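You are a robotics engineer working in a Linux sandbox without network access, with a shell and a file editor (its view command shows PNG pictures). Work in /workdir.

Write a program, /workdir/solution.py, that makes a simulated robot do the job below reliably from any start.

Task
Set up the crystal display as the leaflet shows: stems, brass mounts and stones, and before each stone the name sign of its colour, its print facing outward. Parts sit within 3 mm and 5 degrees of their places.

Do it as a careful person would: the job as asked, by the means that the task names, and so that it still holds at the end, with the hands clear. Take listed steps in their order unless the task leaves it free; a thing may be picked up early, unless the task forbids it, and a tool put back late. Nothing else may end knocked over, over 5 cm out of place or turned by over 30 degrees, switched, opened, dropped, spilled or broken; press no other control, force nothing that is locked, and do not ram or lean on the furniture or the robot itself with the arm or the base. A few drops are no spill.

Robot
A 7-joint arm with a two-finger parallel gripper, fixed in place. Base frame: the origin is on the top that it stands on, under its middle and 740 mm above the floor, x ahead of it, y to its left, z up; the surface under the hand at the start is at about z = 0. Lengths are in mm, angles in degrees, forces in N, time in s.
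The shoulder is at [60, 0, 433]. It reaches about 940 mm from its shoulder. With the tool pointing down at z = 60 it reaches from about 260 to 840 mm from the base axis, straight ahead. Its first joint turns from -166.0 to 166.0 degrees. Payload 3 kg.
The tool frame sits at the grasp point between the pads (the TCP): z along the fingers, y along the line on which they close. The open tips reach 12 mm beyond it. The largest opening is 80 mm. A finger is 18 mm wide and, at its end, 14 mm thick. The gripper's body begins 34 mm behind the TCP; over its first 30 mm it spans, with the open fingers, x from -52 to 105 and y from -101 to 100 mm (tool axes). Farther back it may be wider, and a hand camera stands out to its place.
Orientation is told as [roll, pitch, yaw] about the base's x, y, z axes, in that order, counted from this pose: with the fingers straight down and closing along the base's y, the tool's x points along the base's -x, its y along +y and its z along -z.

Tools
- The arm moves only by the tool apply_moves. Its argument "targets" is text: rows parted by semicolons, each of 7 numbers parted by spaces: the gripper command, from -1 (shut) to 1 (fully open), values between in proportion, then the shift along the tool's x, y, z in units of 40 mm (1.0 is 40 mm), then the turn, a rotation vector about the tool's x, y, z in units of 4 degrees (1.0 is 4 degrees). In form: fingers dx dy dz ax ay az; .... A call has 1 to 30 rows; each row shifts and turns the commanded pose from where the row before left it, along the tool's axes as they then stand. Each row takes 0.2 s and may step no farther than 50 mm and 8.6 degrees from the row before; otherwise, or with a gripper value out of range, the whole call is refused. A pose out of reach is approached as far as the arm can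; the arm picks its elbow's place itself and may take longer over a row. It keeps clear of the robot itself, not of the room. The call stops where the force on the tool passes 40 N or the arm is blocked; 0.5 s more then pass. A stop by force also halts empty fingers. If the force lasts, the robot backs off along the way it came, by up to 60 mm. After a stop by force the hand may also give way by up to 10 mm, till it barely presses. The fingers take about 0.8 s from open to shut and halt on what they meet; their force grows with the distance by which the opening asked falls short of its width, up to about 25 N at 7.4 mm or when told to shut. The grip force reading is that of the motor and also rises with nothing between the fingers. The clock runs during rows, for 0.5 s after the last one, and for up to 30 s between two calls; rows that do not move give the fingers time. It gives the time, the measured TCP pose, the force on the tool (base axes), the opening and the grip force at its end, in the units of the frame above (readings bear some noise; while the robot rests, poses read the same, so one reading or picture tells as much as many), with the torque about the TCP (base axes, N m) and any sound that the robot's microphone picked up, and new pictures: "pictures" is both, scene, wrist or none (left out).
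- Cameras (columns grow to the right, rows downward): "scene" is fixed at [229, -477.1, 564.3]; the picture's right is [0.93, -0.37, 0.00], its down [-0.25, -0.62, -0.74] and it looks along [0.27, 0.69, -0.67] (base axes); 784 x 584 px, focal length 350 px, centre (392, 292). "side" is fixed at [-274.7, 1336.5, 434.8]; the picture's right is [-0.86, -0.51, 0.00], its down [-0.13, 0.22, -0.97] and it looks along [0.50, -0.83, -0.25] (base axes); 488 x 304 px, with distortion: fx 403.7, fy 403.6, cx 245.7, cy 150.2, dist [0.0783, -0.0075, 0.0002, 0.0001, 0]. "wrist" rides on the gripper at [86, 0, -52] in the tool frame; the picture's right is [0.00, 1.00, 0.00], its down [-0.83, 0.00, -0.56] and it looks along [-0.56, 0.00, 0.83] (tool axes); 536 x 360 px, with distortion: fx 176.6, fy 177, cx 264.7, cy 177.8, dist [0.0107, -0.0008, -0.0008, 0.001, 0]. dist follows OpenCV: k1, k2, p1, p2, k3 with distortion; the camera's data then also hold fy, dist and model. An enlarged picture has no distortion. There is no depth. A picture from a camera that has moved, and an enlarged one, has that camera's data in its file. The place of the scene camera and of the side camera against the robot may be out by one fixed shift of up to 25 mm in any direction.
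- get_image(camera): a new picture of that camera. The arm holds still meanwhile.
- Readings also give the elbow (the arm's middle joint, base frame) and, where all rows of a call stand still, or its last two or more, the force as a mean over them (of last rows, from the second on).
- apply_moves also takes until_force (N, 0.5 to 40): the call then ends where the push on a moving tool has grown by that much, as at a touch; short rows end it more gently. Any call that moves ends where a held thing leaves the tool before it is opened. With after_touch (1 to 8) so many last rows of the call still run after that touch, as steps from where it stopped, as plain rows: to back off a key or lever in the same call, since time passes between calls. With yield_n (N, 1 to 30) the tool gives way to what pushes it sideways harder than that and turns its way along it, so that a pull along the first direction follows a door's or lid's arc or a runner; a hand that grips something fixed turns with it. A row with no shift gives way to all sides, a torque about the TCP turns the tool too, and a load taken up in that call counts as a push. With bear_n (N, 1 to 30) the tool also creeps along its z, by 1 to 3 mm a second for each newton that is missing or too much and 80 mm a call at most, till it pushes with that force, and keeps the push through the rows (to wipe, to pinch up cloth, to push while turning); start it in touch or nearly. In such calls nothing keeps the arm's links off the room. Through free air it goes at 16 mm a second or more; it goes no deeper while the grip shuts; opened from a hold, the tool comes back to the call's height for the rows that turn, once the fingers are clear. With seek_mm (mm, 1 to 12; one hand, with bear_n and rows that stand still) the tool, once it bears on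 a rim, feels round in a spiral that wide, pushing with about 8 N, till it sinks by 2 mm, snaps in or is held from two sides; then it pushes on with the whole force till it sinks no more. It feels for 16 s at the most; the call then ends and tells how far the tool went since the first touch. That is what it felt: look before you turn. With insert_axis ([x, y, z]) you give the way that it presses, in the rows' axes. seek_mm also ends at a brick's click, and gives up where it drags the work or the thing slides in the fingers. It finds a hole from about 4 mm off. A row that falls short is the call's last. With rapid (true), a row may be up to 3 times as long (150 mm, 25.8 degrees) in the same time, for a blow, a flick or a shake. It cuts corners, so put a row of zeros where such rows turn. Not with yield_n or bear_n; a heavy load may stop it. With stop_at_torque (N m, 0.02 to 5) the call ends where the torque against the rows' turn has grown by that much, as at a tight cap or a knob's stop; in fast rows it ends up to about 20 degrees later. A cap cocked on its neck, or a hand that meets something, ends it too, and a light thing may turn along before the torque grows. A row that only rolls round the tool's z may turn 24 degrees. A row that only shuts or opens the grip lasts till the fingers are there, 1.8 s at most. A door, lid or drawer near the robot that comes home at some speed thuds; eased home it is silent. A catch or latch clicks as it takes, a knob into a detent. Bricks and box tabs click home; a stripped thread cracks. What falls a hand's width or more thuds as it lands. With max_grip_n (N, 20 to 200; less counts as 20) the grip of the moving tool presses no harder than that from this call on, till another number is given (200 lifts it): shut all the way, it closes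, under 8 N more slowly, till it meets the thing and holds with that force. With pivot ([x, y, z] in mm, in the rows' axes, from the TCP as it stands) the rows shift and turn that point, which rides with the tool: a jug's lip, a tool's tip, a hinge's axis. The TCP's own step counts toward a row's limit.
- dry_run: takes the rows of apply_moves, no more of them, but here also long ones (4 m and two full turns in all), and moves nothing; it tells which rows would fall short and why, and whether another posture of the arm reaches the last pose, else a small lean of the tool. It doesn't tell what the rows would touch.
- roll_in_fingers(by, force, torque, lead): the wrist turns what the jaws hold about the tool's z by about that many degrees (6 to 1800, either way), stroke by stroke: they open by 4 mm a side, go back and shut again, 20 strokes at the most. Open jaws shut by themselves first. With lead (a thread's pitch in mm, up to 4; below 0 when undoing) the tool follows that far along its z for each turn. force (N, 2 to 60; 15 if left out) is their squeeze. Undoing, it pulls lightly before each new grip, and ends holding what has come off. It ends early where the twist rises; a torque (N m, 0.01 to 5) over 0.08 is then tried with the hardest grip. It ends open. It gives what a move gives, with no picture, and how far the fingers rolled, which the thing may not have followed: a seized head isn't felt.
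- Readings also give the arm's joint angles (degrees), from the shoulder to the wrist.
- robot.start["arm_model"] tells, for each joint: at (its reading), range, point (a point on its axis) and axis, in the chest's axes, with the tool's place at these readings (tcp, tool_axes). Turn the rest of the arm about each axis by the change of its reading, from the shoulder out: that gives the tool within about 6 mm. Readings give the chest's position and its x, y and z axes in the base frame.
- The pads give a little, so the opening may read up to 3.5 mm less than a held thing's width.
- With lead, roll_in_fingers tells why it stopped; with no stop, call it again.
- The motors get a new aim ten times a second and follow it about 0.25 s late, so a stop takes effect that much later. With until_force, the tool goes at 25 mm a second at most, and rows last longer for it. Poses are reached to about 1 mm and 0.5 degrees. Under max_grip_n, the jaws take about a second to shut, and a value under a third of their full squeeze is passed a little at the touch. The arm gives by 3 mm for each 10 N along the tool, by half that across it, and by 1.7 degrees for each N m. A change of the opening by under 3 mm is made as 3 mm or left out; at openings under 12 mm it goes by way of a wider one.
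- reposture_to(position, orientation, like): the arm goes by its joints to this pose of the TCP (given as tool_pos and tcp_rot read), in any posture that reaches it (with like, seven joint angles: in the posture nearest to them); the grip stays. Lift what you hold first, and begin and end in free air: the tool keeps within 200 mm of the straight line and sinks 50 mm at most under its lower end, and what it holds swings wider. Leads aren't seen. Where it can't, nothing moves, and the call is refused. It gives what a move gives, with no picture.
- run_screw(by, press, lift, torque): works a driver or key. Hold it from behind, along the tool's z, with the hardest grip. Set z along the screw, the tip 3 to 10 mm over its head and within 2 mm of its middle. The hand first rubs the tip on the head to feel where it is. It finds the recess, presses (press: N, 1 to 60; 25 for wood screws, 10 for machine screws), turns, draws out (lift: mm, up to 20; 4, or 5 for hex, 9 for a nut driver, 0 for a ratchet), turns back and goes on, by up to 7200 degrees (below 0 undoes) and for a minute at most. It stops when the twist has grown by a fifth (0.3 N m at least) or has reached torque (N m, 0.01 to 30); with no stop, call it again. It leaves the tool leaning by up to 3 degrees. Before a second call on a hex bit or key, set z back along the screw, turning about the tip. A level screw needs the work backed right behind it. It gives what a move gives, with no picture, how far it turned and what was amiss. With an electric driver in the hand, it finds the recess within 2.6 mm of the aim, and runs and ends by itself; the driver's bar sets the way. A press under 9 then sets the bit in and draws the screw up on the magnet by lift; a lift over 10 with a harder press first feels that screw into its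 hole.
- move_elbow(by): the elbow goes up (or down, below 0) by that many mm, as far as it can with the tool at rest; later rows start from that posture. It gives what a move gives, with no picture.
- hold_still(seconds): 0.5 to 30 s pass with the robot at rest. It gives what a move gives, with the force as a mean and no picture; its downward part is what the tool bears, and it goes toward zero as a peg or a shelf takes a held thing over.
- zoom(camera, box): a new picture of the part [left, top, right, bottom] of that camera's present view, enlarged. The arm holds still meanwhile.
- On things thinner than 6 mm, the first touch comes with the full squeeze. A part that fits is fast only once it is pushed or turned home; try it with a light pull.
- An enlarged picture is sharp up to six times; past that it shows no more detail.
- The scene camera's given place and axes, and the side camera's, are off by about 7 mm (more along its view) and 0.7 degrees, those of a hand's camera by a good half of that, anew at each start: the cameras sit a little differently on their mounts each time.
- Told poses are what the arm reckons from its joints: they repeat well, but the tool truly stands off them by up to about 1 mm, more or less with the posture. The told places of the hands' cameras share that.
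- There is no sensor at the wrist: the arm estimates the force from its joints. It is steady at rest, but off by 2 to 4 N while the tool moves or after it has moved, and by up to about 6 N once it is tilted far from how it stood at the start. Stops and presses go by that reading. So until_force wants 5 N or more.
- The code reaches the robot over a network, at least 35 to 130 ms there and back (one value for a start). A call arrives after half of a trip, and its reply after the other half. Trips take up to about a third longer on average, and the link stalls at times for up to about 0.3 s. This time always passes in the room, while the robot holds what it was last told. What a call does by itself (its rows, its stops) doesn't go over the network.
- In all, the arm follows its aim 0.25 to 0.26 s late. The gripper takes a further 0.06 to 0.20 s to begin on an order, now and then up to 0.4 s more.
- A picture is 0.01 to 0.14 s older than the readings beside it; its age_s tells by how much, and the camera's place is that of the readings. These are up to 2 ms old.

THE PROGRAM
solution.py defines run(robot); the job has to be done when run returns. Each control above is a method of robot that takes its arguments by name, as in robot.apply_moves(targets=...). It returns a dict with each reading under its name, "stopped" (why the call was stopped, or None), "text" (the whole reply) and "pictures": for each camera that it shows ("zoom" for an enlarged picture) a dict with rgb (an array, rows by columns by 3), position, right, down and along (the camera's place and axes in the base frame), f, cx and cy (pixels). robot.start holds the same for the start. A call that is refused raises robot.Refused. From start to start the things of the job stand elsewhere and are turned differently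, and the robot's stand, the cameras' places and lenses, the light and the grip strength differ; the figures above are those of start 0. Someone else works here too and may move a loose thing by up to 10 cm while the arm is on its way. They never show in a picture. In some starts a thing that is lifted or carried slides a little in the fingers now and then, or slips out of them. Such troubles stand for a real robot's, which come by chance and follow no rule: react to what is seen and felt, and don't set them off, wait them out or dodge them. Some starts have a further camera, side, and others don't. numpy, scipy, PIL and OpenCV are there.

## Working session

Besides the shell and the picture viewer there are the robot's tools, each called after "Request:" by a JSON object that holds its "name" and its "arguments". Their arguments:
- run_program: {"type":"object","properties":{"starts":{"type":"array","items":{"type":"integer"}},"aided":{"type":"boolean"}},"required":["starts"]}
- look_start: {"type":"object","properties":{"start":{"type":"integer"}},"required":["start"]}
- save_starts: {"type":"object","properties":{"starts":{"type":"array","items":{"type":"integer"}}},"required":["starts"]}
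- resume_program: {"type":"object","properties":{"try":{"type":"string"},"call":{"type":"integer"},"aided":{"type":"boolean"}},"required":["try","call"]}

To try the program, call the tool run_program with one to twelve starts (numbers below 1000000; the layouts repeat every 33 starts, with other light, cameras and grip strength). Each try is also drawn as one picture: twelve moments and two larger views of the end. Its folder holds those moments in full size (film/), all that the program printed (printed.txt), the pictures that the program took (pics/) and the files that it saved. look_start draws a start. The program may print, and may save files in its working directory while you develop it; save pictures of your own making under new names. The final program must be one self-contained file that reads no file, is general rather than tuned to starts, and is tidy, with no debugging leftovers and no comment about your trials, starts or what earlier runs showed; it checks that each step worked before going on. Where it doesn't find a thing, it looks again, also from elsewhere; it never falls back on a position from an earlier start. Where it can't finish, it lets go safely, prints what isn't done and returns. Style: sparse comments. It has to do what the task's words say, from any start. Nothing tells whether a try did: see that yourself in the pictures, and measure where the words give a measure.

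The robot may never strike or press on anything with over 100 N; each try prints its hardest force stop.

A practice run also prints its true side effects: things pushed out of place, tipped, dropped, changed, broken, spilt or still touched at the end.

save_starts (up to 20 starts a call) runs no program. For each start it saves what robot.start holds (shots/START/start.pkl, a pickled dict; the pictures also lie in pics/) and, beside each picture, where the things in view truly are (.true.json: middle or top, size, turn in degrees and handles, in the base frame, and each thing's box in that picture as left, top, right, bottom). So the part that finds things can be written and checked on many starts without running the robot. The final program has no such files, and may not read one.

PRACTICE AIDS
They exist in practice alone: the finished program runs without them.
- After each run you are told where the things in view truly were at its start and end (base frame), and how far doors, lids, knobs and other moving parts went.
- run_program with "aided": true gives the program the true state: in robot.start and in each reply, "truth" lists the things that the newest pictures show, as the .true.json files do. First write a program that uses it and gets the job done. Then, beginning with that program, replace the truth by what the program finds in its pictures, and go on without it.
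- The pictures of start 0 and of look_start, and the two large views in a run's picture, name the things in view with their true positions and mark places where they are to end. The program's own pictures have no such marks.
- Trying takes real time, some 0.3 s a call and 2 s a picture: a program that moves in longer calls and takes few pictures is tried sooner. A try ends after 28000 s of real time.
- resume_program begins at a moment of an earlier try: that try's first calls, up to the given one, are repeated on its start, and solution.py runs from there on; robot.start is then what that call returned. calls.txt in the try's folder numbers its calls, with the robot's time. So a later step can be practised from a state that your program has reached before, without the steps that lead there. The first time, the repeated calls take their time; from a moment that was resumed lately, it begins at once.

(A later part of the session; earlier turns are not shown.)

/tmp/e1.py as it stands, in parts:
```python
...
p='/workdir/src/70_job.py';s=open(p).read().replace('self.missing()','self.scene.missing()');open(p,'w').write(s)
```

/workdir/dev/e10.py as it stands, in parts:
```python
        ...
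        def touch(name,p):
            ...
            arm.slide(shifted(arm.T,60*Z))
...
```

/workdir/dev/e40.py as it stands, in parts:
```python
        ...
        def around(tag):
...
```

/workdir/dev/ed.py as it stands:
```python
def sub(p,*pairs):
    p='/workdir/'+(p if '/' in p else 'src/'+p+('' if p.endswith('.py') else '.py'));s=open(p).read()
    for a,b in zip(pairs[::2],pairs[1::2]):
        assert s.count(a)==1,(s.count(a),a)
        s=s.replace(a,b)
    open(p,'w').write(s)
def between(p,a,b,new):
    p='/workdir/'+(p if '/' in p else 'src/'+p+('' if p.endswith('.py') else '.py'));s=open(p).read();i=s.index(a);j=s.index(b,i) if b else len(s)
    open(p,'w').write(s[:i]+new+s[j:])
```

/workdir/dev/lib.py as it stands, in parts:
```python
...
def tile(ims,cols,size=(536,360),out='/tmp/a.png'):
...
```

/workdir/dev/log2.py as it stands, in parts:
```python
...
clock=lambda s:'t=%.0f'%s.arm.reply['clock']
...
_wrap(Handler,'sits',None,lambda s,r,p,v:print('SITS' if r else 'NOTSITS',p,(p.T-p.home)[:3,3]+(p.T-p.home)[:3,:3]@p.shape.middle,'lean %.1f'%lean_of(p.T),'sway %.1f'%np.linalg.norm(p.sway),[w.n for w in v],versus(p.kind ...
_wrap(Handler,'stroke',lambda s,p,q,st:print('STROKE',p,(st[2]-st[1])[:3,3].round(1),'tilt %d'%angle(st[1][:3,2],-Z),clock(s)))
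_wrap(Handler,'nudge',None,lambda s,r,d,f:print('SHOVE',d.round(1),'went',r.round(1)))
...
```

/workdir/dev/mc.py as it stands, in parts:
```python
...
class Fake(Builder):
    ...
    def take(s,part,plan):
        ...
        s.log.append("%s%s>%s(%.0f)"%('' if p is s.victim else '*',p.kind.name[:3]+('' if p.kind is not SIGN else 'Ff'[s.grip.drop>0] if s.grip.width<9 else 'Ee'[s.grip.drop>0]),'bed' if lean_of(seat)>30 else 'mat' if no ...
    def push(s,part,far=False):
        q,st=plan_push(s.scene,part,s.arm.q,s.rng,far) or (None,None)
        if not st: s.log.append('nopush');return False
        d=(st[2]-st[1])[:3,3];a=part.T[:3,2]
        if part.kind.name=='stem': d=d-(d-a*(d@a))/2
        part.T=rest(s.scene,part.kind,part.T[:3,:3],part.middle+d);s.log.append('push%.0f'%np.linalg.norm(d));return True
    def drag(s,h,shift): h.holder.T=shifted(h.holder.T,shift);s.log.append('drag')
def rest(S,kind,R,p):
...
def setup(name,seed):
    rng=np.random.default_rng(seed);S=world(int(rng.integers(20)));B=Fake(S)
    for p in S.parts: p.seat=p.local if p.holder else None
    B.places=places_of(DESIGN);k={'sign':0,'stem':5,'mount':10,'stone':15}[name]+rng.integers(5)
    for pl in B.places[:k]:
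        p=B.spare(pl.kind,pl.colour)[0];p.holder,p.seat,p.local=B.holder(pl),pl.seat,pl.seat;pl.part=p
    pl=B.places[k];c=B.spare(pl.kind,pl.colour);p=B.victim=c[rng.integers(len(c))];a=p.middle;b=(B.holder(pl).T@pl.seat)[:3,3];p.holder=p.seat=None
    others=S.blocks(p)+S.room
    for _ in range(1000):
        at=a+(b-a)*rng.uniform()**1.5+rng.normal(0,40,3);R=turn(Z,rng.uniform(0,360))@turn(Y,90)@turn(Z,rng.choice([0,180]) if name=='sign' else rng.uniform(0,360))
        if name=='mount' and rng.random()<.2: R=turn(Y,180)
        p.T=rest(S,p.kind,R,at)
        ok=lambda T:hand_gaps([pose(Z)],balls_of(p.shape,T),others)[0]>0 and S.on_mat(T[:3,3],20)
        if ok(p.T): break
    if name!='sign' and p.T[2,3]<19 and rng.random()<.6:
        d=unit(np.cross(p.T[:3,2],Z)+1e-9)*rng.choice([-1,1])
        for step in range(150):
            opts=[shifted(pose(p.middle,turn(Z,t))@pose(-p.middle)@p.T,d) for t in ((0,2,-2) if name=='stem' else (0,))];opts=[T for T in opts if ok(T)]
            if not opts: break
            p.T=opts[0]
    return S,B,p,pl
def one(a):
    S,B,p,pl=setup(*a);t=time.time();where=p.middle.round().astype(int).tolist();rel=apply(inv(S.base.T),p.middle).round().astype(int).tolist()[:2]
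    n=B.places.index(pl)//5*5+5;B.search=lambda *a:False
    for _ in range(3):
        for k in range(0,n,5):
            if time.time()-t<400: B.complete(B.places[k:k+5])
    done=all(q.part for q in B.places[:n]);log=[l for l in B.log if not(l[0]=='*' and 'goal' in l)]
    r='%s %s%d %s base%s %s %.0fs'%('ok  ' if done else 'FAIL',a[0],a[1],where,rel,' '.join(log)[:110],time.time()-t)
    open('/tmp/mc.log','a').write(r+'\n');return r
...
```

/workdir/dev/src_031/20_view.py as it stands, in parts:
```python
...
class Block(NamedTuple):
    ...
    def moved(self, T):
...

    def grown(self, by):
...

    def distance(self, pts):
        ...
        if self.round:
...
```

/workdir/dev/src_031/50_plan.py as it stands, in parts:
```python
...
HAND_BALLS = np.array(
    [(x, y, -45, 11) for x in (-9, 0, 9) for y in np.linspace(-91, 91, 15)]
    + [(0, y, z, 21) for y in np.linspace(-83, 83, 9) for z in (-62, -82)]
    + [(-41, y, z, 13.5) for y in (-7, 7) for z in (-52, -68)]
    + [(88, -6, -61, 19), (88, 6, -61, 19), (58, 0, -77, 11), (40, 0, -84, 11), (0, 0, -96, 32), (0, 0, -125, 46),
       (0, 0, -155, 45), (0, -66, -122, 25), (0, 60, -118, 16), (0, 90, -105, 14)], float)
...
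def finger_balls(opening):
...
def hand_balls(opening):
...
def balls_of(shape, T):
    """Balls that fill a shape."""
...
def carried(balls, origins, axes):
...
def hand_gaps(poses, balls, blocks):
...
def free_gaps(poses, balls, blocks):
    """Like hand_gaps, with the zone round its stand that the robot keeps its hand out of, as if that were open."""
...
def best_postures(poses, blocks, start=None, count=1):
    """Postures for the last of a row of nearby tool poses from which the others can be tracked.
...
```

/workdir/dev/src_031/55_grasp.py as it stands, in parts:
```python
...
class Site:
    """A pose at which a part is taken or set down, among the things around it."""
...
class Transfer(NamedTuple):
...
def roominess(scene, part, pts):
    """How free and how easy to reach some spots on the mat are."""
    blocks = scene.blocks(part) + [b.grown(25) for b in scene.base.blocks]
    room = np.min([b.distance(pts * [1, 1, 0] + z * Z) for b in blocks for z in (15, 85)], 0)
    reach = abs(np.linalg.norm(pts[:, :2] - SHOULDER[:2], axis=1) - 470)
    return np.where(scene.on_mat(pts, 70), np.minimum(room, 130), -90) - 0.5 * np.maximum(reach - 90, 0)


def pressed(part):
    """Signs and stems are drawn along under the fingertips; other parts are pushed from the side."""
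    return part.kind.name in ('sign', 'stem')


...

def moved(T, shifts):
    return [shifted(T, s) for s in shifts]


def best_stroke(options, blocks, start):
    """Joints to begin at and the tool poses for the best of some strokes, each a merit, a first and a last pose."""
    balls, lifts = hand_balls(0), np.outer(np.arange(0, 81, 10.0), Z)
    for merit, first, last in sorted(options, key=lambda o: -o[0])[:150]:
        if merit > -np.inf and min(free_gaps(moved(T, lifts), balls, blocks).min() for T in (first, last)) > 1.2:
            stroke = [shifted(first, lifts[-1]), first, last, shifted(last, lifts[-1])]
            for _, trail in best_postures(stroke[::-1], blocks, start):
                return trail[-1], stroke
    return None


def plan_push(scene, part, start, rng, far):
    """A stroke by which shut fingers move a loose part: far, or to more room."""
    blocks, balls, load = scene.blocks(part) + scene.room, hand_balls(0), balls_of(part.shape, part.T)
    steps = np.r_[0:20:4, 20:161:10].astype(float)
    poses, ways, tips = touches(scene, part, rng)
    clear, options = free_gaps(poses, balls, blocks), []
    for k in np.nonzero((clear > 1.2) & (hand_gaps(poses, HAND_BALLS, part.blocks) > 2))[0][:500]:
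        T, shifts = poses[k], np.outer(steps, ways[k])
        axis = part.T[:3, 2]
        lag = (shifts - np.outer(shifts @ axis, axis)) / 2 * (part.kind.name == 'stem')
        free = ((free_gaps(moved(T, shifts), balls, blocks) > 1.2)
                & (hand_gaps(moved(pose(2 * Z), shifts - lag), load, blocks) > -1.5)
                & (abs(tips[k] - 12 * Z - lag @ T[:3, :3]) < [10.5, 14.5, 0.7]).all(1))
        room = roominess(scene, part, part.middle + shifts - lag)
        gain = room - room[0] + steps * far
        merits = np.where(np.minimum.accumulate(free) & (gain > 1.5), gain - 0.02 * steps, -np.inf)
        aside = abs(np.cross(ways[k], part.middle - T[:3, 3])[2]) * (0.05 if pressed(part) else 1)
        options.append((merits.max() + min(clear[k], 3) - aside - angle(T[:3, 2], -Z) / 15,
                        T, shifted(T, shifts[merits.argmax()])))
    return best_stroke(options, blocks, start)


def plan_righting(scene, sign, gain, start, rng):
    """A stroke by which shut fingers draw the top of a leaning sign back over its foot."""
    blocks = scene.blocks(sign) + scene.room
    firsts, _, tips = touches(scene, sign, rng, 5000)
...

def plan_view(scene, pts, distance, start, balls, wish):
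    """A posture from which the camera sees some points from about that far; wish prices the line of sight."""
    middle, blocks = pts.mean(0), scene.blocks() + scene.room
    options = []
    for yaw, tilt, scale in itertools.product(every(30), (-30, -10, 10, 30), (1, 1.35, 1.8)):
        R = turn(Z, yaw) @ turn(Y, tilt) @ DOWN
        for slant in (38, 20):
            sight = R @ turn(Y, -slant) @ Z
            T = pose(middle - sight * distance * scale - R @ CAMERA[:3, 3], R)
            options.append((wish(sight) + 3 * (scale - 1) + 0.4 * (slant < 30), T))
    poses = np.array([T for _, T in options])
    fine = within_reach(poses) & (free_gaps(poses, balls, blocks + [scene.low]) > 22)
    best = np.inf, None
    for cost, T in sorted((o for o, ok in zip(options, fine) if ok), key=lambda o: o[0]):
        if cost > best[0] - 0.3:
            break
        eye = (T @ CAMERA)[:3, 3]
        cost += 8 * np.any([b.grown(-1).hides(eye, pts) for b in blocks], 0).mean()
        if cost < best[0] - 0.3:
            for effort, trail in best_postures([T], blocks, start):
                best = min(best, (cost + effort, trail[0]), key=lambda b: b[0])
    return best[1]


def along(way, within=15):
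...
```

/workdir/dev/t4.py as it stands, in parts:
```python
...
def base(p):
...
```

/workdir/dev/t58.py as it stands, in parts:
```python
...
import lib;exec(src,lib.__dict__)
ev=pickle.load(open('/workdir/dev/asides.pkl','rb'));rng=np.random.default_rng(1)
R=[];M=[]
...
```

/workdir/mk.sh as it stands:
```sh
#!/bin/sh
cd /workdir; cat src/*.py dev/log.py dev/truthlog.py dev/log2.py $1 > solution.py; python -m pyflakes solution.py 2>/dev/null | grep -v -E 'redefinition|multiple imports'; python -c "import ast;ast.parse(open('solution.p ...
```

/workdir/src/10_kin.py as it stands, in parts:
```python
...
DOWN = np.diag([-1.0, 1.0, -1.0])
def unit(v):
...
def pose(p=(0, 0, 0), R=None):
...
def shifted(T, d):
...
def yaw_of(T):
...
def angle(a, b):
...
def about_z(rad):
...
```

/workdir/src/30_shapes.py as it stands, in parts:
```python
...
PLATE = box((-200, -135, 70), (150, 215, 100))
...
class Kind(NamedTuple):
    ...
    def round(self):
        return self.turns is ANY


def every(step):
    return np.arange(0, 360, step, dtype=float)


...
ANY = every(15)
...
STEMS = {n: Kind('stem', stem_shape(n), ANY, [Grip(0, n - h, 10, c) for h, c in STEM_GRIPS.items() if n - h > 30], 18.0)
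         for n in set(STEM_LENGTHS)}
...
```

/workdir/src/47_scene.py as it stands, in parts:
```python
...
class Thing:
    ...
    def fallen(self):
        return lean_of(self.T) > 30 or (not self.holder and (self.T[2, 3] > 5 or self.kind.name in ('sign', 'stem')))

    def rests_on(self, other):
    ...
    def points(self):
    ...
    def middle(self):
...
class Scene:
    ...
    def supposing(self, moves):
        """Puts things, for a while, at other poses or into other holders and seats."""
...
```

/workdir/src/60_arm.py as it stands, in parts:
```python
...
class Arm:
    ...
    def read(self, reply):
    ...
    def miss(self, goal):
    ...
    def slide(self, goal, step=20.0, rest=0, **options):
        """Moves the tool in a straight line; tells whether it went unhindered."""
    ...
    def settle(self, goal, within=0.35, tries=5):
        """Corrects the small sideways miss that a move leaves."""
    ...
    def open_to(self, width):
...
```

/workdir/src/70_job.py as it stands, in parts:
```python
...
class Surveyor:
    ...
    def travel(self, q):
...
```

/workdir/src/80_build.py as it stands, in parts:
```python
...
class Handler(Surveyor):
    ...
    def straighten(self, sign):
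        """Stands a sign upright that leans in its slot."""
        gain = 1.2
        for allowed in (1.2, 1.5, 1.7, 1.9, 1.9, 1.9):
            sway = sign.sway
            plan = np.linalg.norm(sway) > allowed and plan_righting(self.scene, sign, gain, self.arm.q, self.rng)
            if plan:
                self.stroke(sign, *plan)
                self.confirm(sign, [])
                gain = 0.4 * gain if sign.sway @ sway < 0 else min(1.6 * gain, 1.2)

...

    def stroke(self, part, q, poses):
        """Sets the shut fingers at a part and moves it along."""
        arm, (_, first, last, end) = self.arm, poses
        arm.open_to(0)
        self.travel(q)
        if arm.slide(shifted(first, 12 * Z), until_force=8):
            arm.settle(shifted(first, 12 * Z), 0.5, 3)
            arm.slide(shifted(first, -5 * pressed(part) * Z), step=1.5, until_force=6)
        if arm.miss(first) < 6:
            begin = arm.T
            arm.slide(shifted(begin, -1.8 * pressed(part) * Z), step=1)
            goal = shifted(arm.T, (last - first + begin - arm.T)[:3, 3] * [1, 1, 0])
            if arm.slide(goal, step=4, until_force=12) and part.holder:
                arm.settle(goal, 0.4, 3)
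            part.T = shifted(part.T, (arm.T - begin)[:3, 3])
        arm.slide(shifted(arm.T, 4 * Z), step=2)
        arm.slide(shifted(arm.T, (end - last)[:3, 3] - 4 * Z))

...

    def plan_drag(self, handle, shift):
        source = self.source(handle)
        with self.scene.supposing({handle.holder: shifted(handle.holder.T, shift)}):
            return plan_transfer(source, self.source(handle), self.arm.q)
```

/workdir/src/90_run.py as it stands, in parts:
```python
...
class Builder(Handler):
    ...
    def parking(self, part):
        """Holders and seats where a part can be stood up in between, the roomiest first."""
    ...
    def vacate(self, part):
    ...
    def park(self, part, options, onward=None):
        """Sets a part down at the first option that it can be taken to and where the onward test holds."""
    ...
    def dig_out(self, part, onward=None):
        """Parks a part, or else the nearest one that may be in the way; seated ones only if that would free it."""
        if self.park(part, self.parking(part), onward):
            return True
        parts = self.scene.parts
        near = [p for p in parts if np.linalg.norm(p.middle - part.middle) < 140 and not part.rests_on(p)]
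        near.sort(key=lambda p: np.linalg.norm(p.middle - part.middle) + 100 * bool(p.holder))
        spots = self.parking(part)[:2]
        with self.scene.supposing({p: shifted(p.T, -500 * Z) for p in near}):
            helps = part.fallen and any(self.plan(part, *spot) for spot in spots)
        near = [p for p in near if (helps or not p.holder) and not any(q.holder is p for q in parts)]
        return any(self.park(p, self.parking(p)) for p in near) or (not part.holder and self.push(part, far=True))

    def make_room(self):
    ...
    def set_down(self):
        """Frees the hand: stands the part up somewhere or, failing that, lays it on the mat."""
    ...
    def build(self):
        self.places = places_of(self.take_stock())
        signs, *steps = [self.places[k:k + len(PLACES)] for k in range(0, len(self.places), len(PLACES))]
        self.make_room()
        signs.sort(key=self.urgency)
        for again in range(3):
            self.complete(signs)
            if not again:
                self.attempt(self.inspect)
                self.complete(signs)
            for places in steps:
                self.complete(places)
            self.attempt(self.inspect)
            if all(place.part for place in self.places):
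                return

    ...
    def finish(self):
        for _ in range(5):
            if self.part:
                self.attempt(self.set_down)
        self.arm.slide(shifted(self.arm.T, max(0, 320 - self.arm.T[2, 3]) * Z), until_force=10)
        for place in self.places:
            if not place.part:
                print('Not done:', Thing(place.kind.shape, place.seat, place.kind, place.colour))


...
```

```bash
cd /workdir && cp -r src dev/src_043 && cat > /tmp/ed1.py <<'EOF'
import sys; sys.path.insert(0,'/workdir/dev')
from ed import *
between('55_grasp','def pressed(part):','def plan_view(','''def moved(T, shifts):
    return [shifted(T, s) for s in shifts]


class Stroke(NamedTuple):
    """How the tool moves a part without gripping it; both ways lead from the part out into free air."""
    merit: float
    pressing: bool
    q: np.ndarray
    way_in: list
    way_out: list


def stances(scene, part, rng, count):
    """Random tool poses at the origin and level ways to go, mostly square to the things around."""
    square = np.radians([0] + [yaw_of(t.T) for t in scene.things] + [np.degrees(np.arctan2(*part.T[1::-1, 2]))])
    headings = np.where(rng.random((2, count)) < 0.4, rng.uniform(0, 2 * np.pi, (2, count)),
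                        rng.choice(square, (2, count)) + np.pi / 2 * rng.integers(0, 4, (2, count)))
    tilts = np.radians(rng.choice([0, 0, 0, 7, -7, 15, -15, 30, -30, 42, -42, 55, -55], count))
    poses, ways = np.tile(np.eye(4), (count, 1, 1)), about_z(headings[1])[:, :, 0]
    poses[:, :3, :3] = about_z(headings[0]) @ Rotation.from_rotvec(np.outer(tilts, Y)).as_matrix() @ DOWN
    return poses, np.where(rng.random((count, 1)) < 0.3, poses[:, :3, 1] * rng.choice([1, -1], (count, 1)), ways)


def presses(scene, part, rng, count=12000):
    """Tool poses with the shut fingertips on top of a part, ways to go from there, and the spots that touch."""
    poses, ways = stances(scene, part, rng, count)
    slope = poses[:, 2, 0].round(3)
    tips = np.c_[np.where(slope, -9 * np.sign(slope), rng.uniform(-7, 7, count)), rng.uniform(-11, 11, count),
                 np.full(count, 12.0)]
    balls = balls_of(part.shape, part.T)
    tops = balls[:, :3] + balls[:, 3:] * Z
    tops = rng.choice(tops[tops[:, 2] > tops[:, 2].max() - (1.5 if part.holder else 25)], count)
    poses[:, :3, 3] = tops - np.einsum('nij,nj->ni', poses[:, :3, :3], tips)
    return [a[hand_gaps(poses, finger_balls(0), part.blocks) > -3] for a in (poses, ways, tips)]


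def shoves(scene, part, rng, probe, count=12000):
    """The same with the probe, which is the shut fingers or a rod in them, just beside a part."""
    poses, ways = stances(scene, part, rng, count)
    pts = carried(probe, poses[:, :3, 3], poses[:, :3, :3])
    tips = pts[np.arange(count), rng.choice(np.argsort(-probe[:, 2])[:8], count)]
    poses[:, :3, 3] = (rng.choice(balls_of(part.shape, part.T)[:, :3], count) - 22 * ways - tips
                       + rng.uniform(-10, 10, (count, 3)))
    poses[:, 2, 3] = part.points[:, 2].min() + 2.5 - (pts[:, :, 2] - probe[:, 3]).min(1)
    before, after = (np.min([b.distance(pts + (poses[:, :3, 3] + ahead * ways)[:, None]) for b in part.blocks], 0)
                     - probe[:, 3] for ahead in (0, 10))
    leading = before < before.min(1, keepdims=True) + 1.5
    tips = leading @ probe[:, :3] / leading.sum(1, keepdims=True)
    return [a[(before.min(1) > 2) & (after.min(1) < -2)] for a in (poses, ways, tips)]


def way_off(T, balls, blocks):
    """From a tool pose up into free air; if need be, backward from under something first."""
    over = shifted(T, 6 * Z)
    back = unit(-T[:3, :3] @ (balls[balls[:, 2].argmax(), :3] * [1, 0, 1] + 30 * Z) * [1, 1, 0])
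    for length in (0, 30, 60, 100):
        way = [T, over] + moved(over, [length * back, length * back + 75 * Z])[not length:]
        if all(free_gaps(np.linspace(a, b, 9), balls, blocks).min() > 1.2 for a, b in zip(way, way[1:])):
            return way
    return None


def best_stroke(options, pressing, balls, blocks, start):
    """The best that the arm can make of some strokes, each a merit, a first and a last pose."""
    for merit, first, last in sorted(options, key=lambda o: -o[0])[:150]:
        way_in = merit > -np.inf and way_off(first, balls, blocks)
        way_out = way_in and way_off(last, balls, blocks)
        for _, trail in best_postures(way_out[::-1] + way_in, blocks, start) if way_out else ():
            return Stroke(merit, pressing, trail[-1], way_in, way_out)
    return None


def plan_push(scene, part, start, rng, far, pressing, rod=None):
    """A stroke by which the shut fingers, or the balls of a rod in them, move a loose part: far, or to more room."""
    blocks, load = scene.blocks(part) + scene.room, balls_of(part.shape, part.T)
    probe, balls = (finger_balls(0), hand_balls(0)) if rod is None else (rod, np.r_[hand_balls(10), rod])
    steps = np.r_[0:20:4, 20:161:10].astype(float)
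    poses, ways, tips = presses(scene, part, rng) if pressing else shoves(scene, part, rng, probe)
    clear, options = free_gaps(poses, balls, blocks), []
    aside = abs(np.cross(ways, part.middle - poses[:, :3, 3] - np.einsum('nij,nj->ni', poses[:, :3, :3], tips))[:, 2])
    aside *= 0.05 if part.kind.slim and pressing else 1
    for k in np.nonzero((clear > 1.2) & (aside < 9) & (hand_gaps(poses, HAND_BALLS, part.blocks) > 2))[0][:500]:
        T, shifts = poses[k], np.outer(steps, ways[k])
        axis = part.T[:3, 2]
        lag = (shifts - np.outer(shifts @ axis, axis)) / 2 * (pressing and part.kind.name == 'stem')
        free = ((free_gaps(moved(T, shifts), balls, blocks) > 1.2)
                & (hand_gaps(moved(pose(2 * Z), shifts - lag), load, blocks) > -1.5))
        if pressing:
            free &= (abs(tips[k] - 12 * Z - lag @ T[:3, :3]) < [10.5, 14.5, 0.7]).all(1)
        room = roominess(scene, part, part.middle + shifts - lag)
        gain = room - room[0] + steps * far
        merits = np.where(np.minimum.accumulate(free) & (gain > 1.5), gain - 0.02 * steps, -np.inf)
        options.append((merits.max() + min(clear[k], 3) - aside[k] - angle(T[:3, 2], -Z) / 15,
                        T, shifted(T, shifts[merits.argmax()])))
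    return best_stroke(options, pressing, balls, blocks, start)


def plan_righting(scene, sign, gain, start, rng):
    """A stroke by which shut fingers draw the top of a leaning sign back over its foot."""
    blocks = scene.blocks(sign) + scene.room
    firsts, _, tips = presses(scene, sign, rng, 5000)
    lasts = pose(-gain * sign.sway) @ firsts
    clear = np.minimum(*[free_gaps(poses, hand_balls(0), blocks) for poses in (firsts, lasts)])
    merits = np.minimum(clear, 15) - 40 * firsts[:, 2, 2] - 0.5 * np.hypot(tips[:, 0], abs(tips[:, 1]) - 5)
    return best_stroke(zip(np.where(clear > 1.2, merits, -np.inf), firsts, lasts), True, hand_balls(0), blocks, start)


''')
sub('55_grasp','''    room = np.min([b.distance(pts * [1, 1, 0] + z * Z) for b in blocks for z in (15, 85)], 0)
''','''    room = np.min([b.distance(pts * [1, 1, 0] + z * Z) for b in blocks for z in (15, 85)], 0)
''','''[b.grown(25) for b in scene.base.blocks]
''','''[b.grown([25, 25, 200]) for b in scene.base.blocks] + [PLATE.grown(200 * Z)]
''')
sub('30_shapes','''        return self.turns is ANY
''','''        return self.turns is ANY

    @property
    def slim(self):
        return self.name in ('sign', 'stem')
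''')
sub('47_scene',"self.kind.name in ('sign', 'stem')))","self.kind.slim))")
between('80_build','    def stroke(self, part, q, poses):','    def plan_drag(','''    def stroke(self, part, plan):
        """Sets the shut fingers, or the rod in them, at a part and moves it along."""
        arm, (first, over, *_), way = self.arm, plan.way_in, plan.way_in
        arm.open_to(0)
        self.travel(plan.q)
        reached = list(itertools.takewhile(lambda T: arm.slide(T, until_force=8), way[-2:0:-1]))
        if len(reached) == len(way) - 2:
            arm.settle(over, 0.5, 3)
            arm.slide(shifted(first, -7 * plan.pressing * Z), step=1.5, until_force=6)
        if arm.miss(first) < 8:
            begin, way = arm.T, plan.way_out
            arm.slide(shifted(begin, -1.8 * plan.pressing * Z), step=1)
            goal = shifted(arm.T, (way[0] - first + begin - arm.T)[:3, 3] * [1, 1, 0])
            if arm.slide(goal, step=4, until_force=12) and part.holder:
                arm.settle(goal, 0.4, 3)
            part.T = shifted(part.T, (arm.T - begin)[:3, 3])
            arm.slide(shifted(arm.T, 4 * Z), step=2)
            way = moved(np.eye(4), [(arm.T - way[0])[:3, 3] * [1, 1, 0]]) @ np.array(way[1:])
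        else:
            way = way[-1 - len(reached):]
        for T in way:
            arm.slide(T, until_force=15)

    def push(self, part, far=False):
        """Moves a loose part that can't be gripped toward the open; tells whether there was a way."""
        for pressing in (True,) if part.kind.slim else (False, True):
            plan = plan_push(self.scene, part, self.arm.q, self.rng, far, pressing)
            if plan:
                self.stroke(part, plan)
                self.forget(part)
                return True
        return False

''')
sub('80_build','self.stroke(sign, *plan)','self.stroke(sign, plan)','moved(np.eye(4), [(arm.T - way[0])[:3, 3] * [1, 1, 0]]) @ np.array(way[1:])','pose((arm.T - way[0])[:3, 3] * [1, 1, 0]) @ way[1:]')
sub('90_run','''        return any(self.park(p, self.parking(p)) for p in near) or (not part.holder and self.push(part, far=True))
''','''        return (any(self.park(p, self.parking(p)) for p in near)
                or (not part.holder and (bool(onward) and self.poke(part) or self.push(part, far=True))))

    def poke(self, part):
        """Moves a part that the fingers can't get at with the longest stem; tells whether there was a way."""
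        scene, options = self.scene, []
        stem = max((p for p in scene.parts if p.kind.name == 'stem' and p.holder), key=lambda p: p.shape.height,
                   default=None)
        column = sorted((p for p in scene.parts if p.rests_on(stem)), key=lambda p: -p.middle[2])
        if not column:
            return False
        grip, T = stem.kind.grips[1], stem.T
        with scene.supposing({p: shifted(p.T, -500 * Z) for p in column}):
            site = Site(scene, stem, T, 32, 7.0)
            for held in [grip.held(tilt) for tilt in (0, 25, -25, 45, -45, 65, -65)]:
                visit = site.visit(grip, held, self.arm.q)
                plan = visit and plan_push(scene, part, self.arm.q, self.rng, False, False, balls_of(stem.shape, held))
                if plan and plan.merit > 10:
                    options.append((plan, Transfer(0, grip, held, visit, visit)))
        if not (options and all(self.park(p, self.parking(p)) for p in column[:-1])):
            return False
        plan, transfer = max(options, key=lambda o: o[0].merit - 3 * o[1].take.cost)
        self.take(stem, transfer)
        self.vacate(stem)
        self.stroke(part, plan)
        self.forget(part)
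        return self.set_down()
''','for again in range(3):','for again in range(5):')
sub('dev/log2.py',"lambda s,p,q,st:print('STROKE',p,(st[2]-st[1])[:3,3].round(1),'tilt %d'%angle(st[1][:3,2],-Z),clock(s))","lambda s,p,st:print('STROKE',p,'press' if st.pressing else 'rod' if s.part else 'side',p.middle.round(),(st.way_out[0]-st.way_in[0])[:3,3].round(1),'tilt %d'%angle(st.way_in[0][:3,2],-Z),len(st.way_in),clock(s))")
between('dev/mc.py','    def push(s,part,far=False):','    def drag(','''    def stroke(s,part,st):
        d=(st.way_out[0]-st.way_in[0])[:3,3];a=part.T[:3,2]
        if part.kind.name=='stem' and st.pressing: d=d-(d-a*(d@a))/2
        part.T=rest(s.scene,part.kind,part.T[:3,:3],part.middle+d);s.log.append('%s%.0f'%('press' if st.pressing else 'rod' if s.part else 'push',np.linalg.norm(d)));s.strokes=getattr(s,'strokes',[])+[(st,s.held)]
    def forget(s,part): pass
''')
EOF
python /tmp/ed1.py && python dev/lint.py | head -4; cd dev; cat > t73.py <<'EOF'
from mc import *
cases=[(c.rstrip('0123456789'),int(c.lstrip('abcdefghijklmnopqrstuvwxyz'))) for c in sys.argv[1:]]
print('\n'.join(Pool(2).map(one,cases,1)))
EOF
grep FAIL /tmp/mc.txt | awk '{print $2}' | tr '\n' ' ' > hard.txt
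export OMP_NUM_THREADS=1 OPENBLAS_NUM_THREADS=1; sed -i 's/^    cases=.*/    cases=[(12,14,(x,169)) for x in (125,110,90)]+[(12,14,(80,y)) for y in (185,160)]+[(16,k,(100,y)) for k in (16,19) for y in (-135,-115,-95)]/' t71.py; timeout 570 python t71.py | cut -c1-160
```

```text
undefined set()
["print('Trouble:', trouble)", "print('Not done:', Thing(place.kind.shape, place.seat, place.kind, place.colour))", "print('Not done:', trouble)"]
['# ---------------------------------------------------------------- poses', '# ---------------------------------------------------------------- arm kinematics', '# ---------------------------------------------------------------- pictures', '# ---------------------------------------------------------------- shapes', "# The base's frame: x from its front to its back, y to the left, origin under the middle.", "# How warm and how green each sign's print is against the grey mat; brass is like the last.", '# ---------------------------------------------------------------- fitting shapes to edges', '# ---------------------------------------------------------------- the layout of the table', '# ---------------------------------------------------------------- what stands where', '# ---------------------------------------------------------------- reading the leaflet', '# ---------------------------------------------------------------- keeping clear', "# Balls (x, y, z, radius) that cover the arm, by link, and the hand, in the tool's frame.", '# ---------------------------------------------------------------- choosing grasps', '# ---------------------------------------------------------------- driving the arm', '# ---------------------------------------------------------------- looking over the table', '# ----------------------------------------------------------------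 carrying parts', '# ---------------------------------------------------------------- the job']
ok   1214 [125, 169, 13] base[-72, 361] rod160 *ste>rack(0) mou>goal(1) 8s
ok   1214 [110, 169, 13] base[-82, 371] rod150 *ste>rack(0) mou>goal(1) 7s
ok   1214 [90, 169, 13] base[-96, 385] rod160 *ste>rack(0) mou>goal(1) 7s
ok   1214 [80, 185, 13] base[-92, 404] rod140 *ste>rack(0) mou>goal(1) 7s
ok   1214 [80, 160, 13] base[-110, 386] rod160 *ste>rack(0) mou>goal(1) 6s
ok   1616 [100, -135, 26] base[-62, -345] *sto>mat(5) sto>goal(11) 7s
ok   1616 [100, -115, 26] base[-76, -331] *sto>mat(5) *mou>mat(1) rod160 *ste>rack(0) sto>goal(3) 20s
ok   1616 [100, -95, 26] base[-90, -317] *sto>mat(5) *mou>mat(1) rod130 *ste>rack(0) sto>goal(5) 16s
ok   1619 [100, -135, 29] base[-62, -345] *mou>mat(1) rod160 *ste>rack(0) sto>goal(3) 12s
ok   1619 [100, -115, 29] base[-76, -331] *mou>mat(1) rod160 *ste>rack(0) sto>goal(4) 9s
FAIL 1619 [100, -95, 29] base[-90, -317] *mou>mat(1) rod50 *ste>rack(0) 23s
```

```bash
cd /workdir/dev; sed -i 's/for _ in range(3):\n        for k in range(0,n,5)/XX/' mc.py; python - <<'EOF'
s=open('mc.py').read();s=s.replace("    for _ in range(3):\n        for k in range(0,n,5)","    for _ in range(5):\n        for k in range(0,n,5)").replace("time.time()-t<400","time.time()-t<200");open('mc.py','w').write(s)
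EOF
export OMP_NUM_THREADS=1 OPENBLAS_NUM_THREADS=1; python t73.py $(cat hard.txt) > /tmp/t73.out 2>&1; cut -c1-170 /tmp/t73.out
```

```text
Still running in the background as job /tmp/bash_jobs.1000/21c93ee6ad3c (pid 8636).
```

```bash
cut -c1-175 /tmp/t73.out
```

```text
ok   stem15 [117, 38, 5] base[-64, 268] rod160 *ste>rack(0) ste>goal(11) 33s
ok   stem45 [143, -36, 5] base[-38, 194] rod160 *ste>rack(0) ste>bed(12) ste>goal(6) 31s
ok   mount1 [20, 130, 16] base[-210, 309] rod160 *ste>rack(0) push60 press130 mou>goal(5) 37s
ok   mount2 [253, 35, 16] base[-75, -116] press160 mou>goal(3) 10s
ok   mount7 [174, -143, 48] base[-6, 86] press16 *mou>mat(4) press70 mou>bed(12) mou>goal(7) 42s
ok   mount10 [251, 45, 16] base[-28, 175] press160 mou>goal(3) 5s
ok   mount13 [177, 221, 16] base[52, 311] press160 mou>goal(6) 6s
ok   mount15 [190, 143, 16] base[9, 373] push130 mou>goal(7) 8s
ok   mount26 [525, 291, 16] base[347, 114] rod160 *ste>rack(0) mou>goal(8) 24s
ok   mount30 [-6, 207, 16] base[-138, 481] mou>goal(10) 3s
ok   mount33 [334, 2, 48] base[7, 45] push4 press140 mou>goal(5) 14s
ok   mount39 [145, 133, 16] base[-84, 222] rod160 *ste>rack(0) mou>goal(4) 26s
ok   mount42 [173, 204, 16] base[-106, 134] mou>bed(11) mou>goal(3) 8s
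ok   mount43 [353, 392, 16] base[247, 258] press120 mou>goal(4) 7s
ok   mount45 [245, -40, 16] base[64, 190] push12 push70 mou>goal(10) 12s
ok   mount47 [203, 112, 16] base[-77, 42] press160 mou>goal(3) 10s
FAIL stone7 [248, -374, 11] base[67, -144]  180s
ok   stone10 [332, -175, 52] base[53, -45] press80 sto>goal(5) 7s
FAIL stone11 [763, -237, 13] base[91, -377] *sto>mat(2) *sto>mat(3) 219s
FAIL stone17 [351, -119, 52] base[53, -105] push8 push40 117s
FAIL stone18 [351, -126, 13] base[-71, -57]  202s
FAIL stone25 [379, -4, 45] base[-14, -41] *mou>mat(1) *ste>rack(1) *sigF>rack(5) push70 143s
FAIL stone27 [217, 7, 11] base[-64, -163]  95s
FAIL stone29 [248, -357, 13] base[67, -127]  158s
ok   stone31 [408, 62, 52] base[53, -15] press90 sto>goal(8) 5s
FAIL stone37 [398, -7, 43] base[-3, -6] *sto>mat(2) *mou>mat(1) *mou>mat(2) *mou>mat(2) *mou>mat(2) *mou>mat(2) 66s
ok   stone38 [326, 69, 54] base[46, -101] push12 sto>goal(8) 44s
ok   sign3 [165, 90, 2] base[-176, -141] sigE>bed(12) sigE>goal(11) 6s
```

```bash
cd /workdir/dev; cat > t74.py <<'EOF'
from mc import *
def f(c):
    S,B,p,pl=setup(*c);stem=next(q for q in S.parts if q.kind is STEMS[120]);col=[q for q in S.parts if q.rests_on(stem)];grip,T=stem.kind.grips[1],stem.T;out=[str(c),str(p)]
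    with S.supposing({q:shifted(q.T,-500*Z) for q in col}):
        site=Site(S,stem,T,32,7.)
        for tilt in (0,25,-25,45,-45,65,-65):
            held=grip.held(tilt);v=site.visit(grip,held,B.arm.q);rod=balls_of(stem.shape,held)
            poses,ways,tips=shoves(S,p,B.rng,rod);clear=free_gaps(poses,np.r_[hand_balls(10),rod],S.blocks(p)+S.room)
            aside=abs(np.cross(ways,p.middle-poses[:,:3,3]-np.einsum('nij,nj->ni',poses[:,:3,:3],tips))[:,2])
            st=plan_push(S,p,B.arm.q,B.rng,False,False,rod)
            out.append('%d:%s/%d/%d/%d/%s'%(tilt,'%.0f'%v.cost if v else '-',len(poses),(clear>1.2).sum(),((clear>1.2)&(aside<9)).sum(),'%.0f'%st.merit if st else '-'))
    return ' '.join(out)
print('\n'.join(Pool(2).map(f,[('stone',k) for k in (7,11,17,18,25,27,29,37)],1)))
EOF
export OMP_NUM_THREADS=1 OPENBLAS_NUM_THREADS=1; python t74.py
```

```text
('stone', 7) blue stone 0:9/1511/633/219/- 25:1/1388/394/132/- -25:1/1378/426/147/- 45:2/1288/284/96/- -45:2/1288/230/69/- 65:6/1031/148/45/- -65:6/1064/172/49/-
('stone', 11) purple stone 0:1/1339/803/287/- 25:1/1222/652/234/- -25:1/1213/658/224/- 45:2/1114/488/187/- -45:2/1125/491/171/- 65:5/907/358/122/- -65:4/912/366/136/-
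('stone', 17) green stone 0:3/1141/395/174/120 25:-/1075/301/122/123 -25:-/1143/322/146/121 45:-/1025/284/113/119 -45:-/1030/271/115/121 65:8/837/183/68/102 -65:6/886/163/66/67
('stone', 18) yellow stone 0:3/1396/664/323/- 25:1/1369/597/267/- -25:1/1308/591/284/- 45:2/1258/437/201/- -45:2/1223/406/193/- 65:6/983/300/143/- -65:6/996/283/131/-
('stone', 25) purple stone 0:2/1428/732/319/- 25:1/1301/631/283/- -25:1/1295/640/245/- 45:2/1166/525/220/- -45:2/1157/442/173/- 65:4/905/299/119/- -65:4/936/270/99/-
('stone', 27) blue stone 0:8/1265/62/21/- 25:2/1108/70/20/- -25:2/1148/32/9/- 45:3/1006/35/11/- -45:3/1029/18/5/- 65:6/808/16/3/- -65:5/830/6/1/-
('stone', 29) purple stone 0:8/1558/719/320/- 25:1/1381/576/214/- -25:1/1494/637/257/- 45:2/1399/454/192/- -45:2/1326/422/191/- 65:6/1164/290/109/- -65:6/1185/327/120/-
('stone', 37) blue stone 0:-/1368/574/200/- 25:-/1327/471/158/- -25:-/1344/468/154/- 45:-/1190/251/98/- -45:-/1119/202/76/- 65:-/944/98/39/- -65:-/999/48/17/-
```

```bash
cd /workdir/dev; cat > t74.py <<'EOF'
from mc import *
for k in (7,11,18,25,27,29):
    S,B,p,pl=setup('stone',k);load=balls_of(p.shape,p.T)
    print(k,p,hand_gaps([pose(2*Z)],load,S.room),hand_gaps([pose(2*Z)],load,S.blocks(p)),p.shape.blocks[0].half,[len(presses(S,p,B.rng)[0])])
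EOF
python t74.py; sed -n '/^def prism/,/^def sign_shape/p' ../src/30_shapes.py
```

```text
7 blue stone [-2.78] [-4.71] [15.3 15.3 35. ] [4168]
11 purple stone [-0.85] [-18.95] [15.3 15.3 33. ] [4086]
18 yellow stone [-0.98] [-10.7] [15.3 15.3 26. ] [4051]
25 purple stone [31.14] [-8.9] [15.3 15.3 33. ] [4019]
27 blue stone [-2.78] [-19.02] [15.3 15.3 35. ] [4136]
29 purple stone [-0.86] [-5.7] [15.3 15.3 33. ] [4115]
def prism(sides, shoulder, height):
    return Shape([lathe([(15.35, 0), (14.55, shoulder), (0, height)], sides)], [drum(15.3, 0, height)])


def egg(radius, middle, half, taper):
    a = np.radians(np.arange(-58, 90, 9.2))
    profile = np.c_[radius * np.cos(a) * (1 - taper * np.sin(a)), middle + half * np.sin(a)]
    bodies = [lathe(list(profile) + [(0, middle + half)], 40), lathe([(14.5, 0), (15, 0.7), (14.9, 9)], 40)]
    return Shape(bodies, [drum(radius + 0.3, 6, middle + half), drum(15.2, 0, 6)], crease=0)


# The base's frame: x from its front to its back, y to the left, origin under the middle.
BASE_TOP = 32.0
HOLE_X, SLOT_X = 18.0, -34.0
PLACES = 62.0 * np.arange(2, -3, -1)
BASE = slab(110, 320, 2, BASE_TOP,
            [ring(r, BASE_TOP, 24, HOLE_X, y) for y in PLACES for r in (5.2, 8.5)]
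            + [frame(SLOT_X - 2.3, SLOT_X + 2.3, y - 25.3, y + 25.3, BASE_TOP) for y in PLACES])
STEM_RACK = slab(60, 250, 2, 37, [ring(6.3, 37, 24, 0, y) for y in range(-100, 101, 50)])
SIGN_RACK = slab(210, 75, 2, 20, [frame(x - 3.15, x + 3.15, -26.1, 26.1, 20) for x in range(-80, 81, 40)])
STEM_SEATS = [pose((0, 50 * k, 12)) for k in range(-2, 3)]
SIGN_SEATS = [pose((40 * k, 0, 11)) for k in range(-2, 3)]

MAT_HALF = np.array([378.0, 578.5])
MAT = slab(*2 * MAT_HALF, 0, 0.2)

SHEET_WIDTH, SHEET_HEIGHT, SHEET_LEAN = 424.0, 304.0, 29.5
SHEET = pose(R=turn(Y, SHEET_LEAN - 90))
LEAFLET = Shape([apply(SHEET, corners(box((0, -SHEET_WIDTH / 2, -1), (SHEET_HEIGHT, SHEET_WIDTH / 2, 0))))],
                [box((0, -SHEET_WIDTH / 2, -120), (SHEET_HEIGHT, SHEET_WIDTH / 2, 0)).moved(SHEET)])
LEAFLET_FOOT = box((0, -210, 0), (190, 210, 3))

PLATE = box((-200, -135, 70), (150, 215, 100))
COVERED = box((-200, -105, -50), (120, 185, 100))
STAND = [PLATE, drum(110, 0, 70), drum(35, 100, 1500, -172, 170), drum(75, 100, 245, 60),
         box((-100, -98, 100), (60, 98, 240))]
GUARDED = [PLATE.grown(1), drum(102, 100, 270, 60)]


class Grip(NamedTuple):
    """Where the fingers close: their turn about the part's axis, the spot on the part and its width there.

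    The spot lies at pad (across, along) on the fingers; with a drop the part is let go that far above its seat.
    With a roll of 90 degrees they close along the axis."""
    yaw: float
    height: float
    width: float
    cost: float = 0.0
    aside: float = 0.0
    pad: tuple = (0, 0)
    drop: float = 0.0
    roll: float = 0.0

    @property
    def spot(self):
        return turn(Z, self.yaw) @ [self.aside, 0, self.height]

    @property
    def edge_on(self):
        """Whether the wrist camera sees only the rim of the sign that is held."""
        return self.width < 5

    @property
    def perches(self):
        """Whether the fingers may come down on a sign's neighbours before it is home."""
        return self.drop > 0 and self.width > 20

    def held(self, tilt):
        """The part's pose in the tool, which leans by the tilt about its closing line."""
        R = turn(Z, self.yaw) @ turn(X, self.roll) @ turn(Y, tilt) @ DOWN
        return inv(pose(self.spot - R @ [self.pad[0], 0, self.pad[1]], R))


class Kind(NamedTuple):
    """A sort of part: its shape, the turns that leave it the same, its grips and how deep it sits in its seat."""
    name: str
    shape: Shape
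    turns: np.ndarray
    grips: list
    depth: float

    @property
    def round(self):
        return self.turns is ANY

    @property
    def slim(self):
        return self.name in ('sign', 'stem')


def every(step):
    return np.arange(0, 360, step, dtype=float)


def with_tips(*grips):
    """The grips, also with the part nearer to the fingers' tips and corners."""
    return [g._replace(pad=pad, cost=g.cost + cost) for g in grips
            for pad, cost in (((0, 0), 0), ((0, 6), 1), ((5, 7), 3), ((-5, 7), 3))]


def sign_grips():
    faces = with_tips(*[Grip(90, 28, 4, 2 * (aside != 0), aside) for aside in (0, -17, 17)])
    faces.append(Grip(90, 28, 4, 1.5, pad=(0, 12), drop=6))
    ends = [Grip(0, 28, 50, 2.5), Grip(0, 28, 50, 6, pad=(0, 12), drop=9), Grip(0, 6, 50, 5),
            Grip(0, 17, 34, 4, roll=90)]
    return [g._replace(yaw=g.yaw + flip) for g in faces + ends for flip in (0, 180)]


def crystal(sides, shoulder, height, grip):
    grips = [Grip(45, grip, 20.9)] if sides == 4 else [Grip(0, grip, 25.6), Grip(90, grip, 29.4, 2.5)]
    return Kind('stone', prism(sides, shoulder, height), every(360 / sides), with_tips(*grips), 6.0)


ANY = every(15)
SIGN = Kind('sign', sign_shape(), every(360), sign_grips(), 9.0)
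STEM_LENGTHS = (60, 60, 90, 90, 120)
STEM_GRIPS = {22: 0, 14: 0.3, 5: 1.5, 34: 2.5, 50: 3}
STEMS = {n: Kind('stem', stem_shape(n), ANY, [Grip(0, n - h, 10, c) for h, c in STEM_GRIPS.items() if n - h > 30], 18.0)
         for n in set(STEM_LENGTHS)}
MOUNT = Kind('mount', Shape([lathe([(12, 14), (19.5, 20), (19.5, 26.2)]), lathe([(12, 0), (12, 14)])],
                            [drum(19.5, 18, 26.2), drum(12, 0, 18)], [ring(16.5, 26.2), ring(5.3, 0, 24)[::-1]]),
             ANY, with_tips(Grip(0, 23, 39)) + [Grip(0, 5, 24, 5, pad=(0, 8))], 12.0)
STONES = {
    'purple': crystal(6, 48, 66, 37),
    'pink': Kind('stone', egg(21.7, 22, 21.6, 0), ANY, with_tips(Grip(0, 23, 43)), 6.0),
    'green': Kind('stone', egg(20, 27, 30.7, 0.077), ANY, with_tips(Grip(0, 27, 40)), 6.0),
    'blue': crystal(4, 58, 70, 42),
    'yellow': crystal(6, 32, 52, 24),
}
LOOSE = [(MOUNT, None)] + [(kind, colour) for colour, kind in STONES.items()]
INVENTORY = LOOSE + LOOSE[:1] * 4 + [(SIGN, colour) for colour in STONES] + [(STEMS[n], None) for n in STEM_LENGTHS]
HUES = {'purple': 280, 'pink': 352, 'green': 140, 'blue': 226, 'yellow': 42}
# How warm and how green each sign's print is against the grey mat; brass is like the last.
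TINTS = {'purple': (0.1, -0.75), 'pink': (0.55, -0.5), 'green': (0.2, 0.85), 'blue': (-0.1, -0.25),
         'yellow': (1.5, 0.8)}
```

```bash
cd /workdir && cat > /tmp/ed1.py <<'EOF'
import sys; sys.path.insert(0,'/workdir/dev')
from ed import *
sub('55_grasp','''        free = ((free_gaps(moved(T, shifts), balls, blocks) > 1.2)
                & (hand_gaps(moved(pose(2 * Z), shifts - lag), load, blocks) > -1.5))
''','''        play = hand_gaps(moved(pose(5 * Z), shifts - lag), load, blocks)
        free = (free_gaps(moved(T, shifts), balls, blocks) > 1.2) & (play > min(play[0] - 0.5, -1.5))
''')
sub('dev/mc.py','hand_gaps([pose(Z)],balls_of(p.shape,T),others)[0]>0',"hand_gaps([pose((5.5 if name=='stone' else 1)*Z)],balls_of(p.shape,T),others)[0]>0","if name!='sign' and p.T[2,3]<19","if p.kind.round and p.T[2,3]<23")
EOF
python /tmp/ed1.py; cd dev; rm /tmp/mc.log; export OMP_NUM_THREADS=1 OPENBLAS_NUM_THREADS=1; python mc.py stone,sign,stem,mount 'range(50,100)' > /tmp/t73.out 2>&1; cut -c1-170 /tmp/t73.out
```

```text
Still running in the background as job /tmp/bash_jobs.1000/bbac02991163 (pid 8895).
```

```bash
cut -c1-165 /tmp/t73.out; grep -c press /tmp/mc.txt; grep -c rod /tmp/mc.txt; cd /workdir; cat dev/drops.py | cut -c1-200
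```

```text
ok   stone78 [472, -95, 22] base[121, -3] push40 push160 press4 *sto>mat(2) push90 sto>goal(11) 49s
FAIL stone79 [966, -289, 20] base[199, -557]  202s
ok   stem68 [95, 101, 5] base[-136, 281] *mou>mat(5) *mou>mat(5) rod160 *ste>rack(0) ste>goal(6) 85s
ok   stem69 [424, 263, 5] base[145, 193] press36 press34 press24 press160 press46 press22 *mou>mat(2) press40 *mou>mat(1) press160 ste>goal(7) 141s
200 cases; fails 1 direct 134 pushed 11
29
1

DROP=dict(p=0.4,done=set(),rng=None,armed=None)
_take=Handler.take
def take(self,part,plan):
    _take(self,part,plan)
    if DROP['rng'] is None: DROP['rng']=np.random.default_rng(int(abs(self.scene.base.T[:2,3]).sum()*100))
    key=(part.kind.name,part.colour,part.shape.height,sum(p.part is not None for p in self.places))
    DROP['armed']=key not in DROP['done'] and DROP['rng'].random()<DROP['p'];DROP['done'].add(key)
Handler.take=take
_follow=Surveyor.follow
def follow(self,way):
    if not(self.part and DROP['armed']) or len(way)<2: return _follow(self,way)
    DROP['armed']=False;rng=DROP['rng'];k=rng.integers(len(way)-1);f=rng.uniform(.05,.9);q=way[k]+f*(way[k+1]-way[k])
    if not _follow(self,way[:k+1]+[q]): return False
    arm=self.arm;d=unit((tool_pose(way[k+1])-arm.T)[:3,3]*[1,1,0])*12
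    print('TESTDROP',self.part,arm.T[:3,3].round());arm.grip=float(np.clip((arm.opening+14)/40-1,-1,1));arm.slide(shifted(arm.T,d),step=4);arm.slide(shifted(arm.T,15*Z));arm.open_to(0)
    self.check_grip();return False
Surveyor.follow=follow
```

```bash
cd /workdir; ./mk.sh && echo built
```

```text
built
```

Request:
{"name": "run_program", "arguments": {"starts": [210], "aided": true}}

```text
start 210: the program ran to its end; ended at 1171 s after 788 calls; force stops 0; side effects: none; picture: runs/044_start210/film.png
truly, at the start (base frame, mm): short brass stem middle [297.0, 239.0, 42.0], turned -49.0 degrees; brass mount middle [255.0, -15.0, 13.0], turned 87.0 degrees; purple amethyst stone middle [823.0, -120.0, 33.0], turned 11.0 degrees; purple name sign middle [641.0, -192.0, 28.0], turned -47.0 degrees; medium brass stem middle [232.0, 315.0, 57.0], turned -49.0 degrees; brass mount middle [280.0, 394.0, 13.0], turned 79.0 degrees; pink rose quartz stone middle [886.0, -182.0, 22.0], turned 101.0 degrees; pink name sign middle [699.0, -138.0, 28.0], turned -47.0 degrees; long brass stem middle [199.0, 353.0, 72.0], turned -49.0 degrees; brass mount middle [173.0, 217.0, 13.0], turned 50.0 degrees; green malachite stone middle [680.0, -304.0, 29.0], turned -87.0 degrees; green name sign middle [582.0, -247.0, 28.0], turned -47.0 degrees; medium brass stem middle [329.0, 201.0, 57.0], turned -49.0 degrees; brass mount middle [439.0, 109.0, 13.0], turned -173.0 degrees; blue lapis stone middle [409.0, -235.0, 35.0], turned 158.0 degrees; blue name sign middle [670.0, -165.0, 28.0], turned -47.0 degrees
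truly, at the end (base frame, mm): short brass stem middle [532.0, -110.0, 44.0], turned 180.0 degrees; brass mount middle [532.0, -110.0, 75.0], turned 97.0 degrees; purple amethyst stone middle [356.0, 65.0, 114.0], turned -165.0 degrees; purple name sign middle [319.0, 28.0, 40.0], turned -45.0 degrees; medium brass stem middle [400.0, 21.0, 59.0], turned -30.0 degrees; brass mount middle [444.0, -23.0, 134.0], turned -17.0 degrees; pink rose quartz stone middle [401.0, 22.0, 133.0], turned -89.0 degrees; pink name sign middle [363.0, -16.0, 40.0], turned -45.0 degrees; long brass stem middle [444.0, -23.0, 74.0], turned -120.0 degrees; brass mount middle [401.0, 21.0, 104.0], turned 19.0 degrees; green malachite stone middle [444.0, -22.0, 170.0], turned -57.0 degrees; green name sign middle [407.0, -59.0, 40.0], turned -45.0 degrees; medium brass stem middle [488.0, -67.0, 59.0], turned -90.0 degrees; brass mount middle [356.0, 65.0, 74.0], turned 172.0 degrees; blue lapis stone middle [489.0, -67.0, 147.0], turned 135.0 degrees; blue name sign middle [451.0, -103.0, 40.0], turned -45.0 degrees
```

```bash
cd /workdir; grep -E '^(Trouble|Not done|STROKE|IDENT|FORGET|SEARCH|EVAL|END|Traceback|DIG|\w*Error)' runs/044_start210/printed.txt | cut -c1-150
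```

```text
SEARCH stone pink #31 t=125
IDENT #37 stone pink score 0.75 ov 0.60 [ 886. -182.   22.] err [-0.2 -0.4 -0.2] lean 0/0
SEARCHED True #40
Trouble: the mount is not where it was
FORGET mount [280. 394.   0.] t=866
SEARCH mount None #153 t=866
IDENT #154 mount  score 0.67 ov 0.95 [280. 389.  13.] err [ 0.6 -0.1  0.1] lean 0/0
SEARCHED True #157
EVAL 16 worst 1.6 OK
END real 913 clock 1171
```

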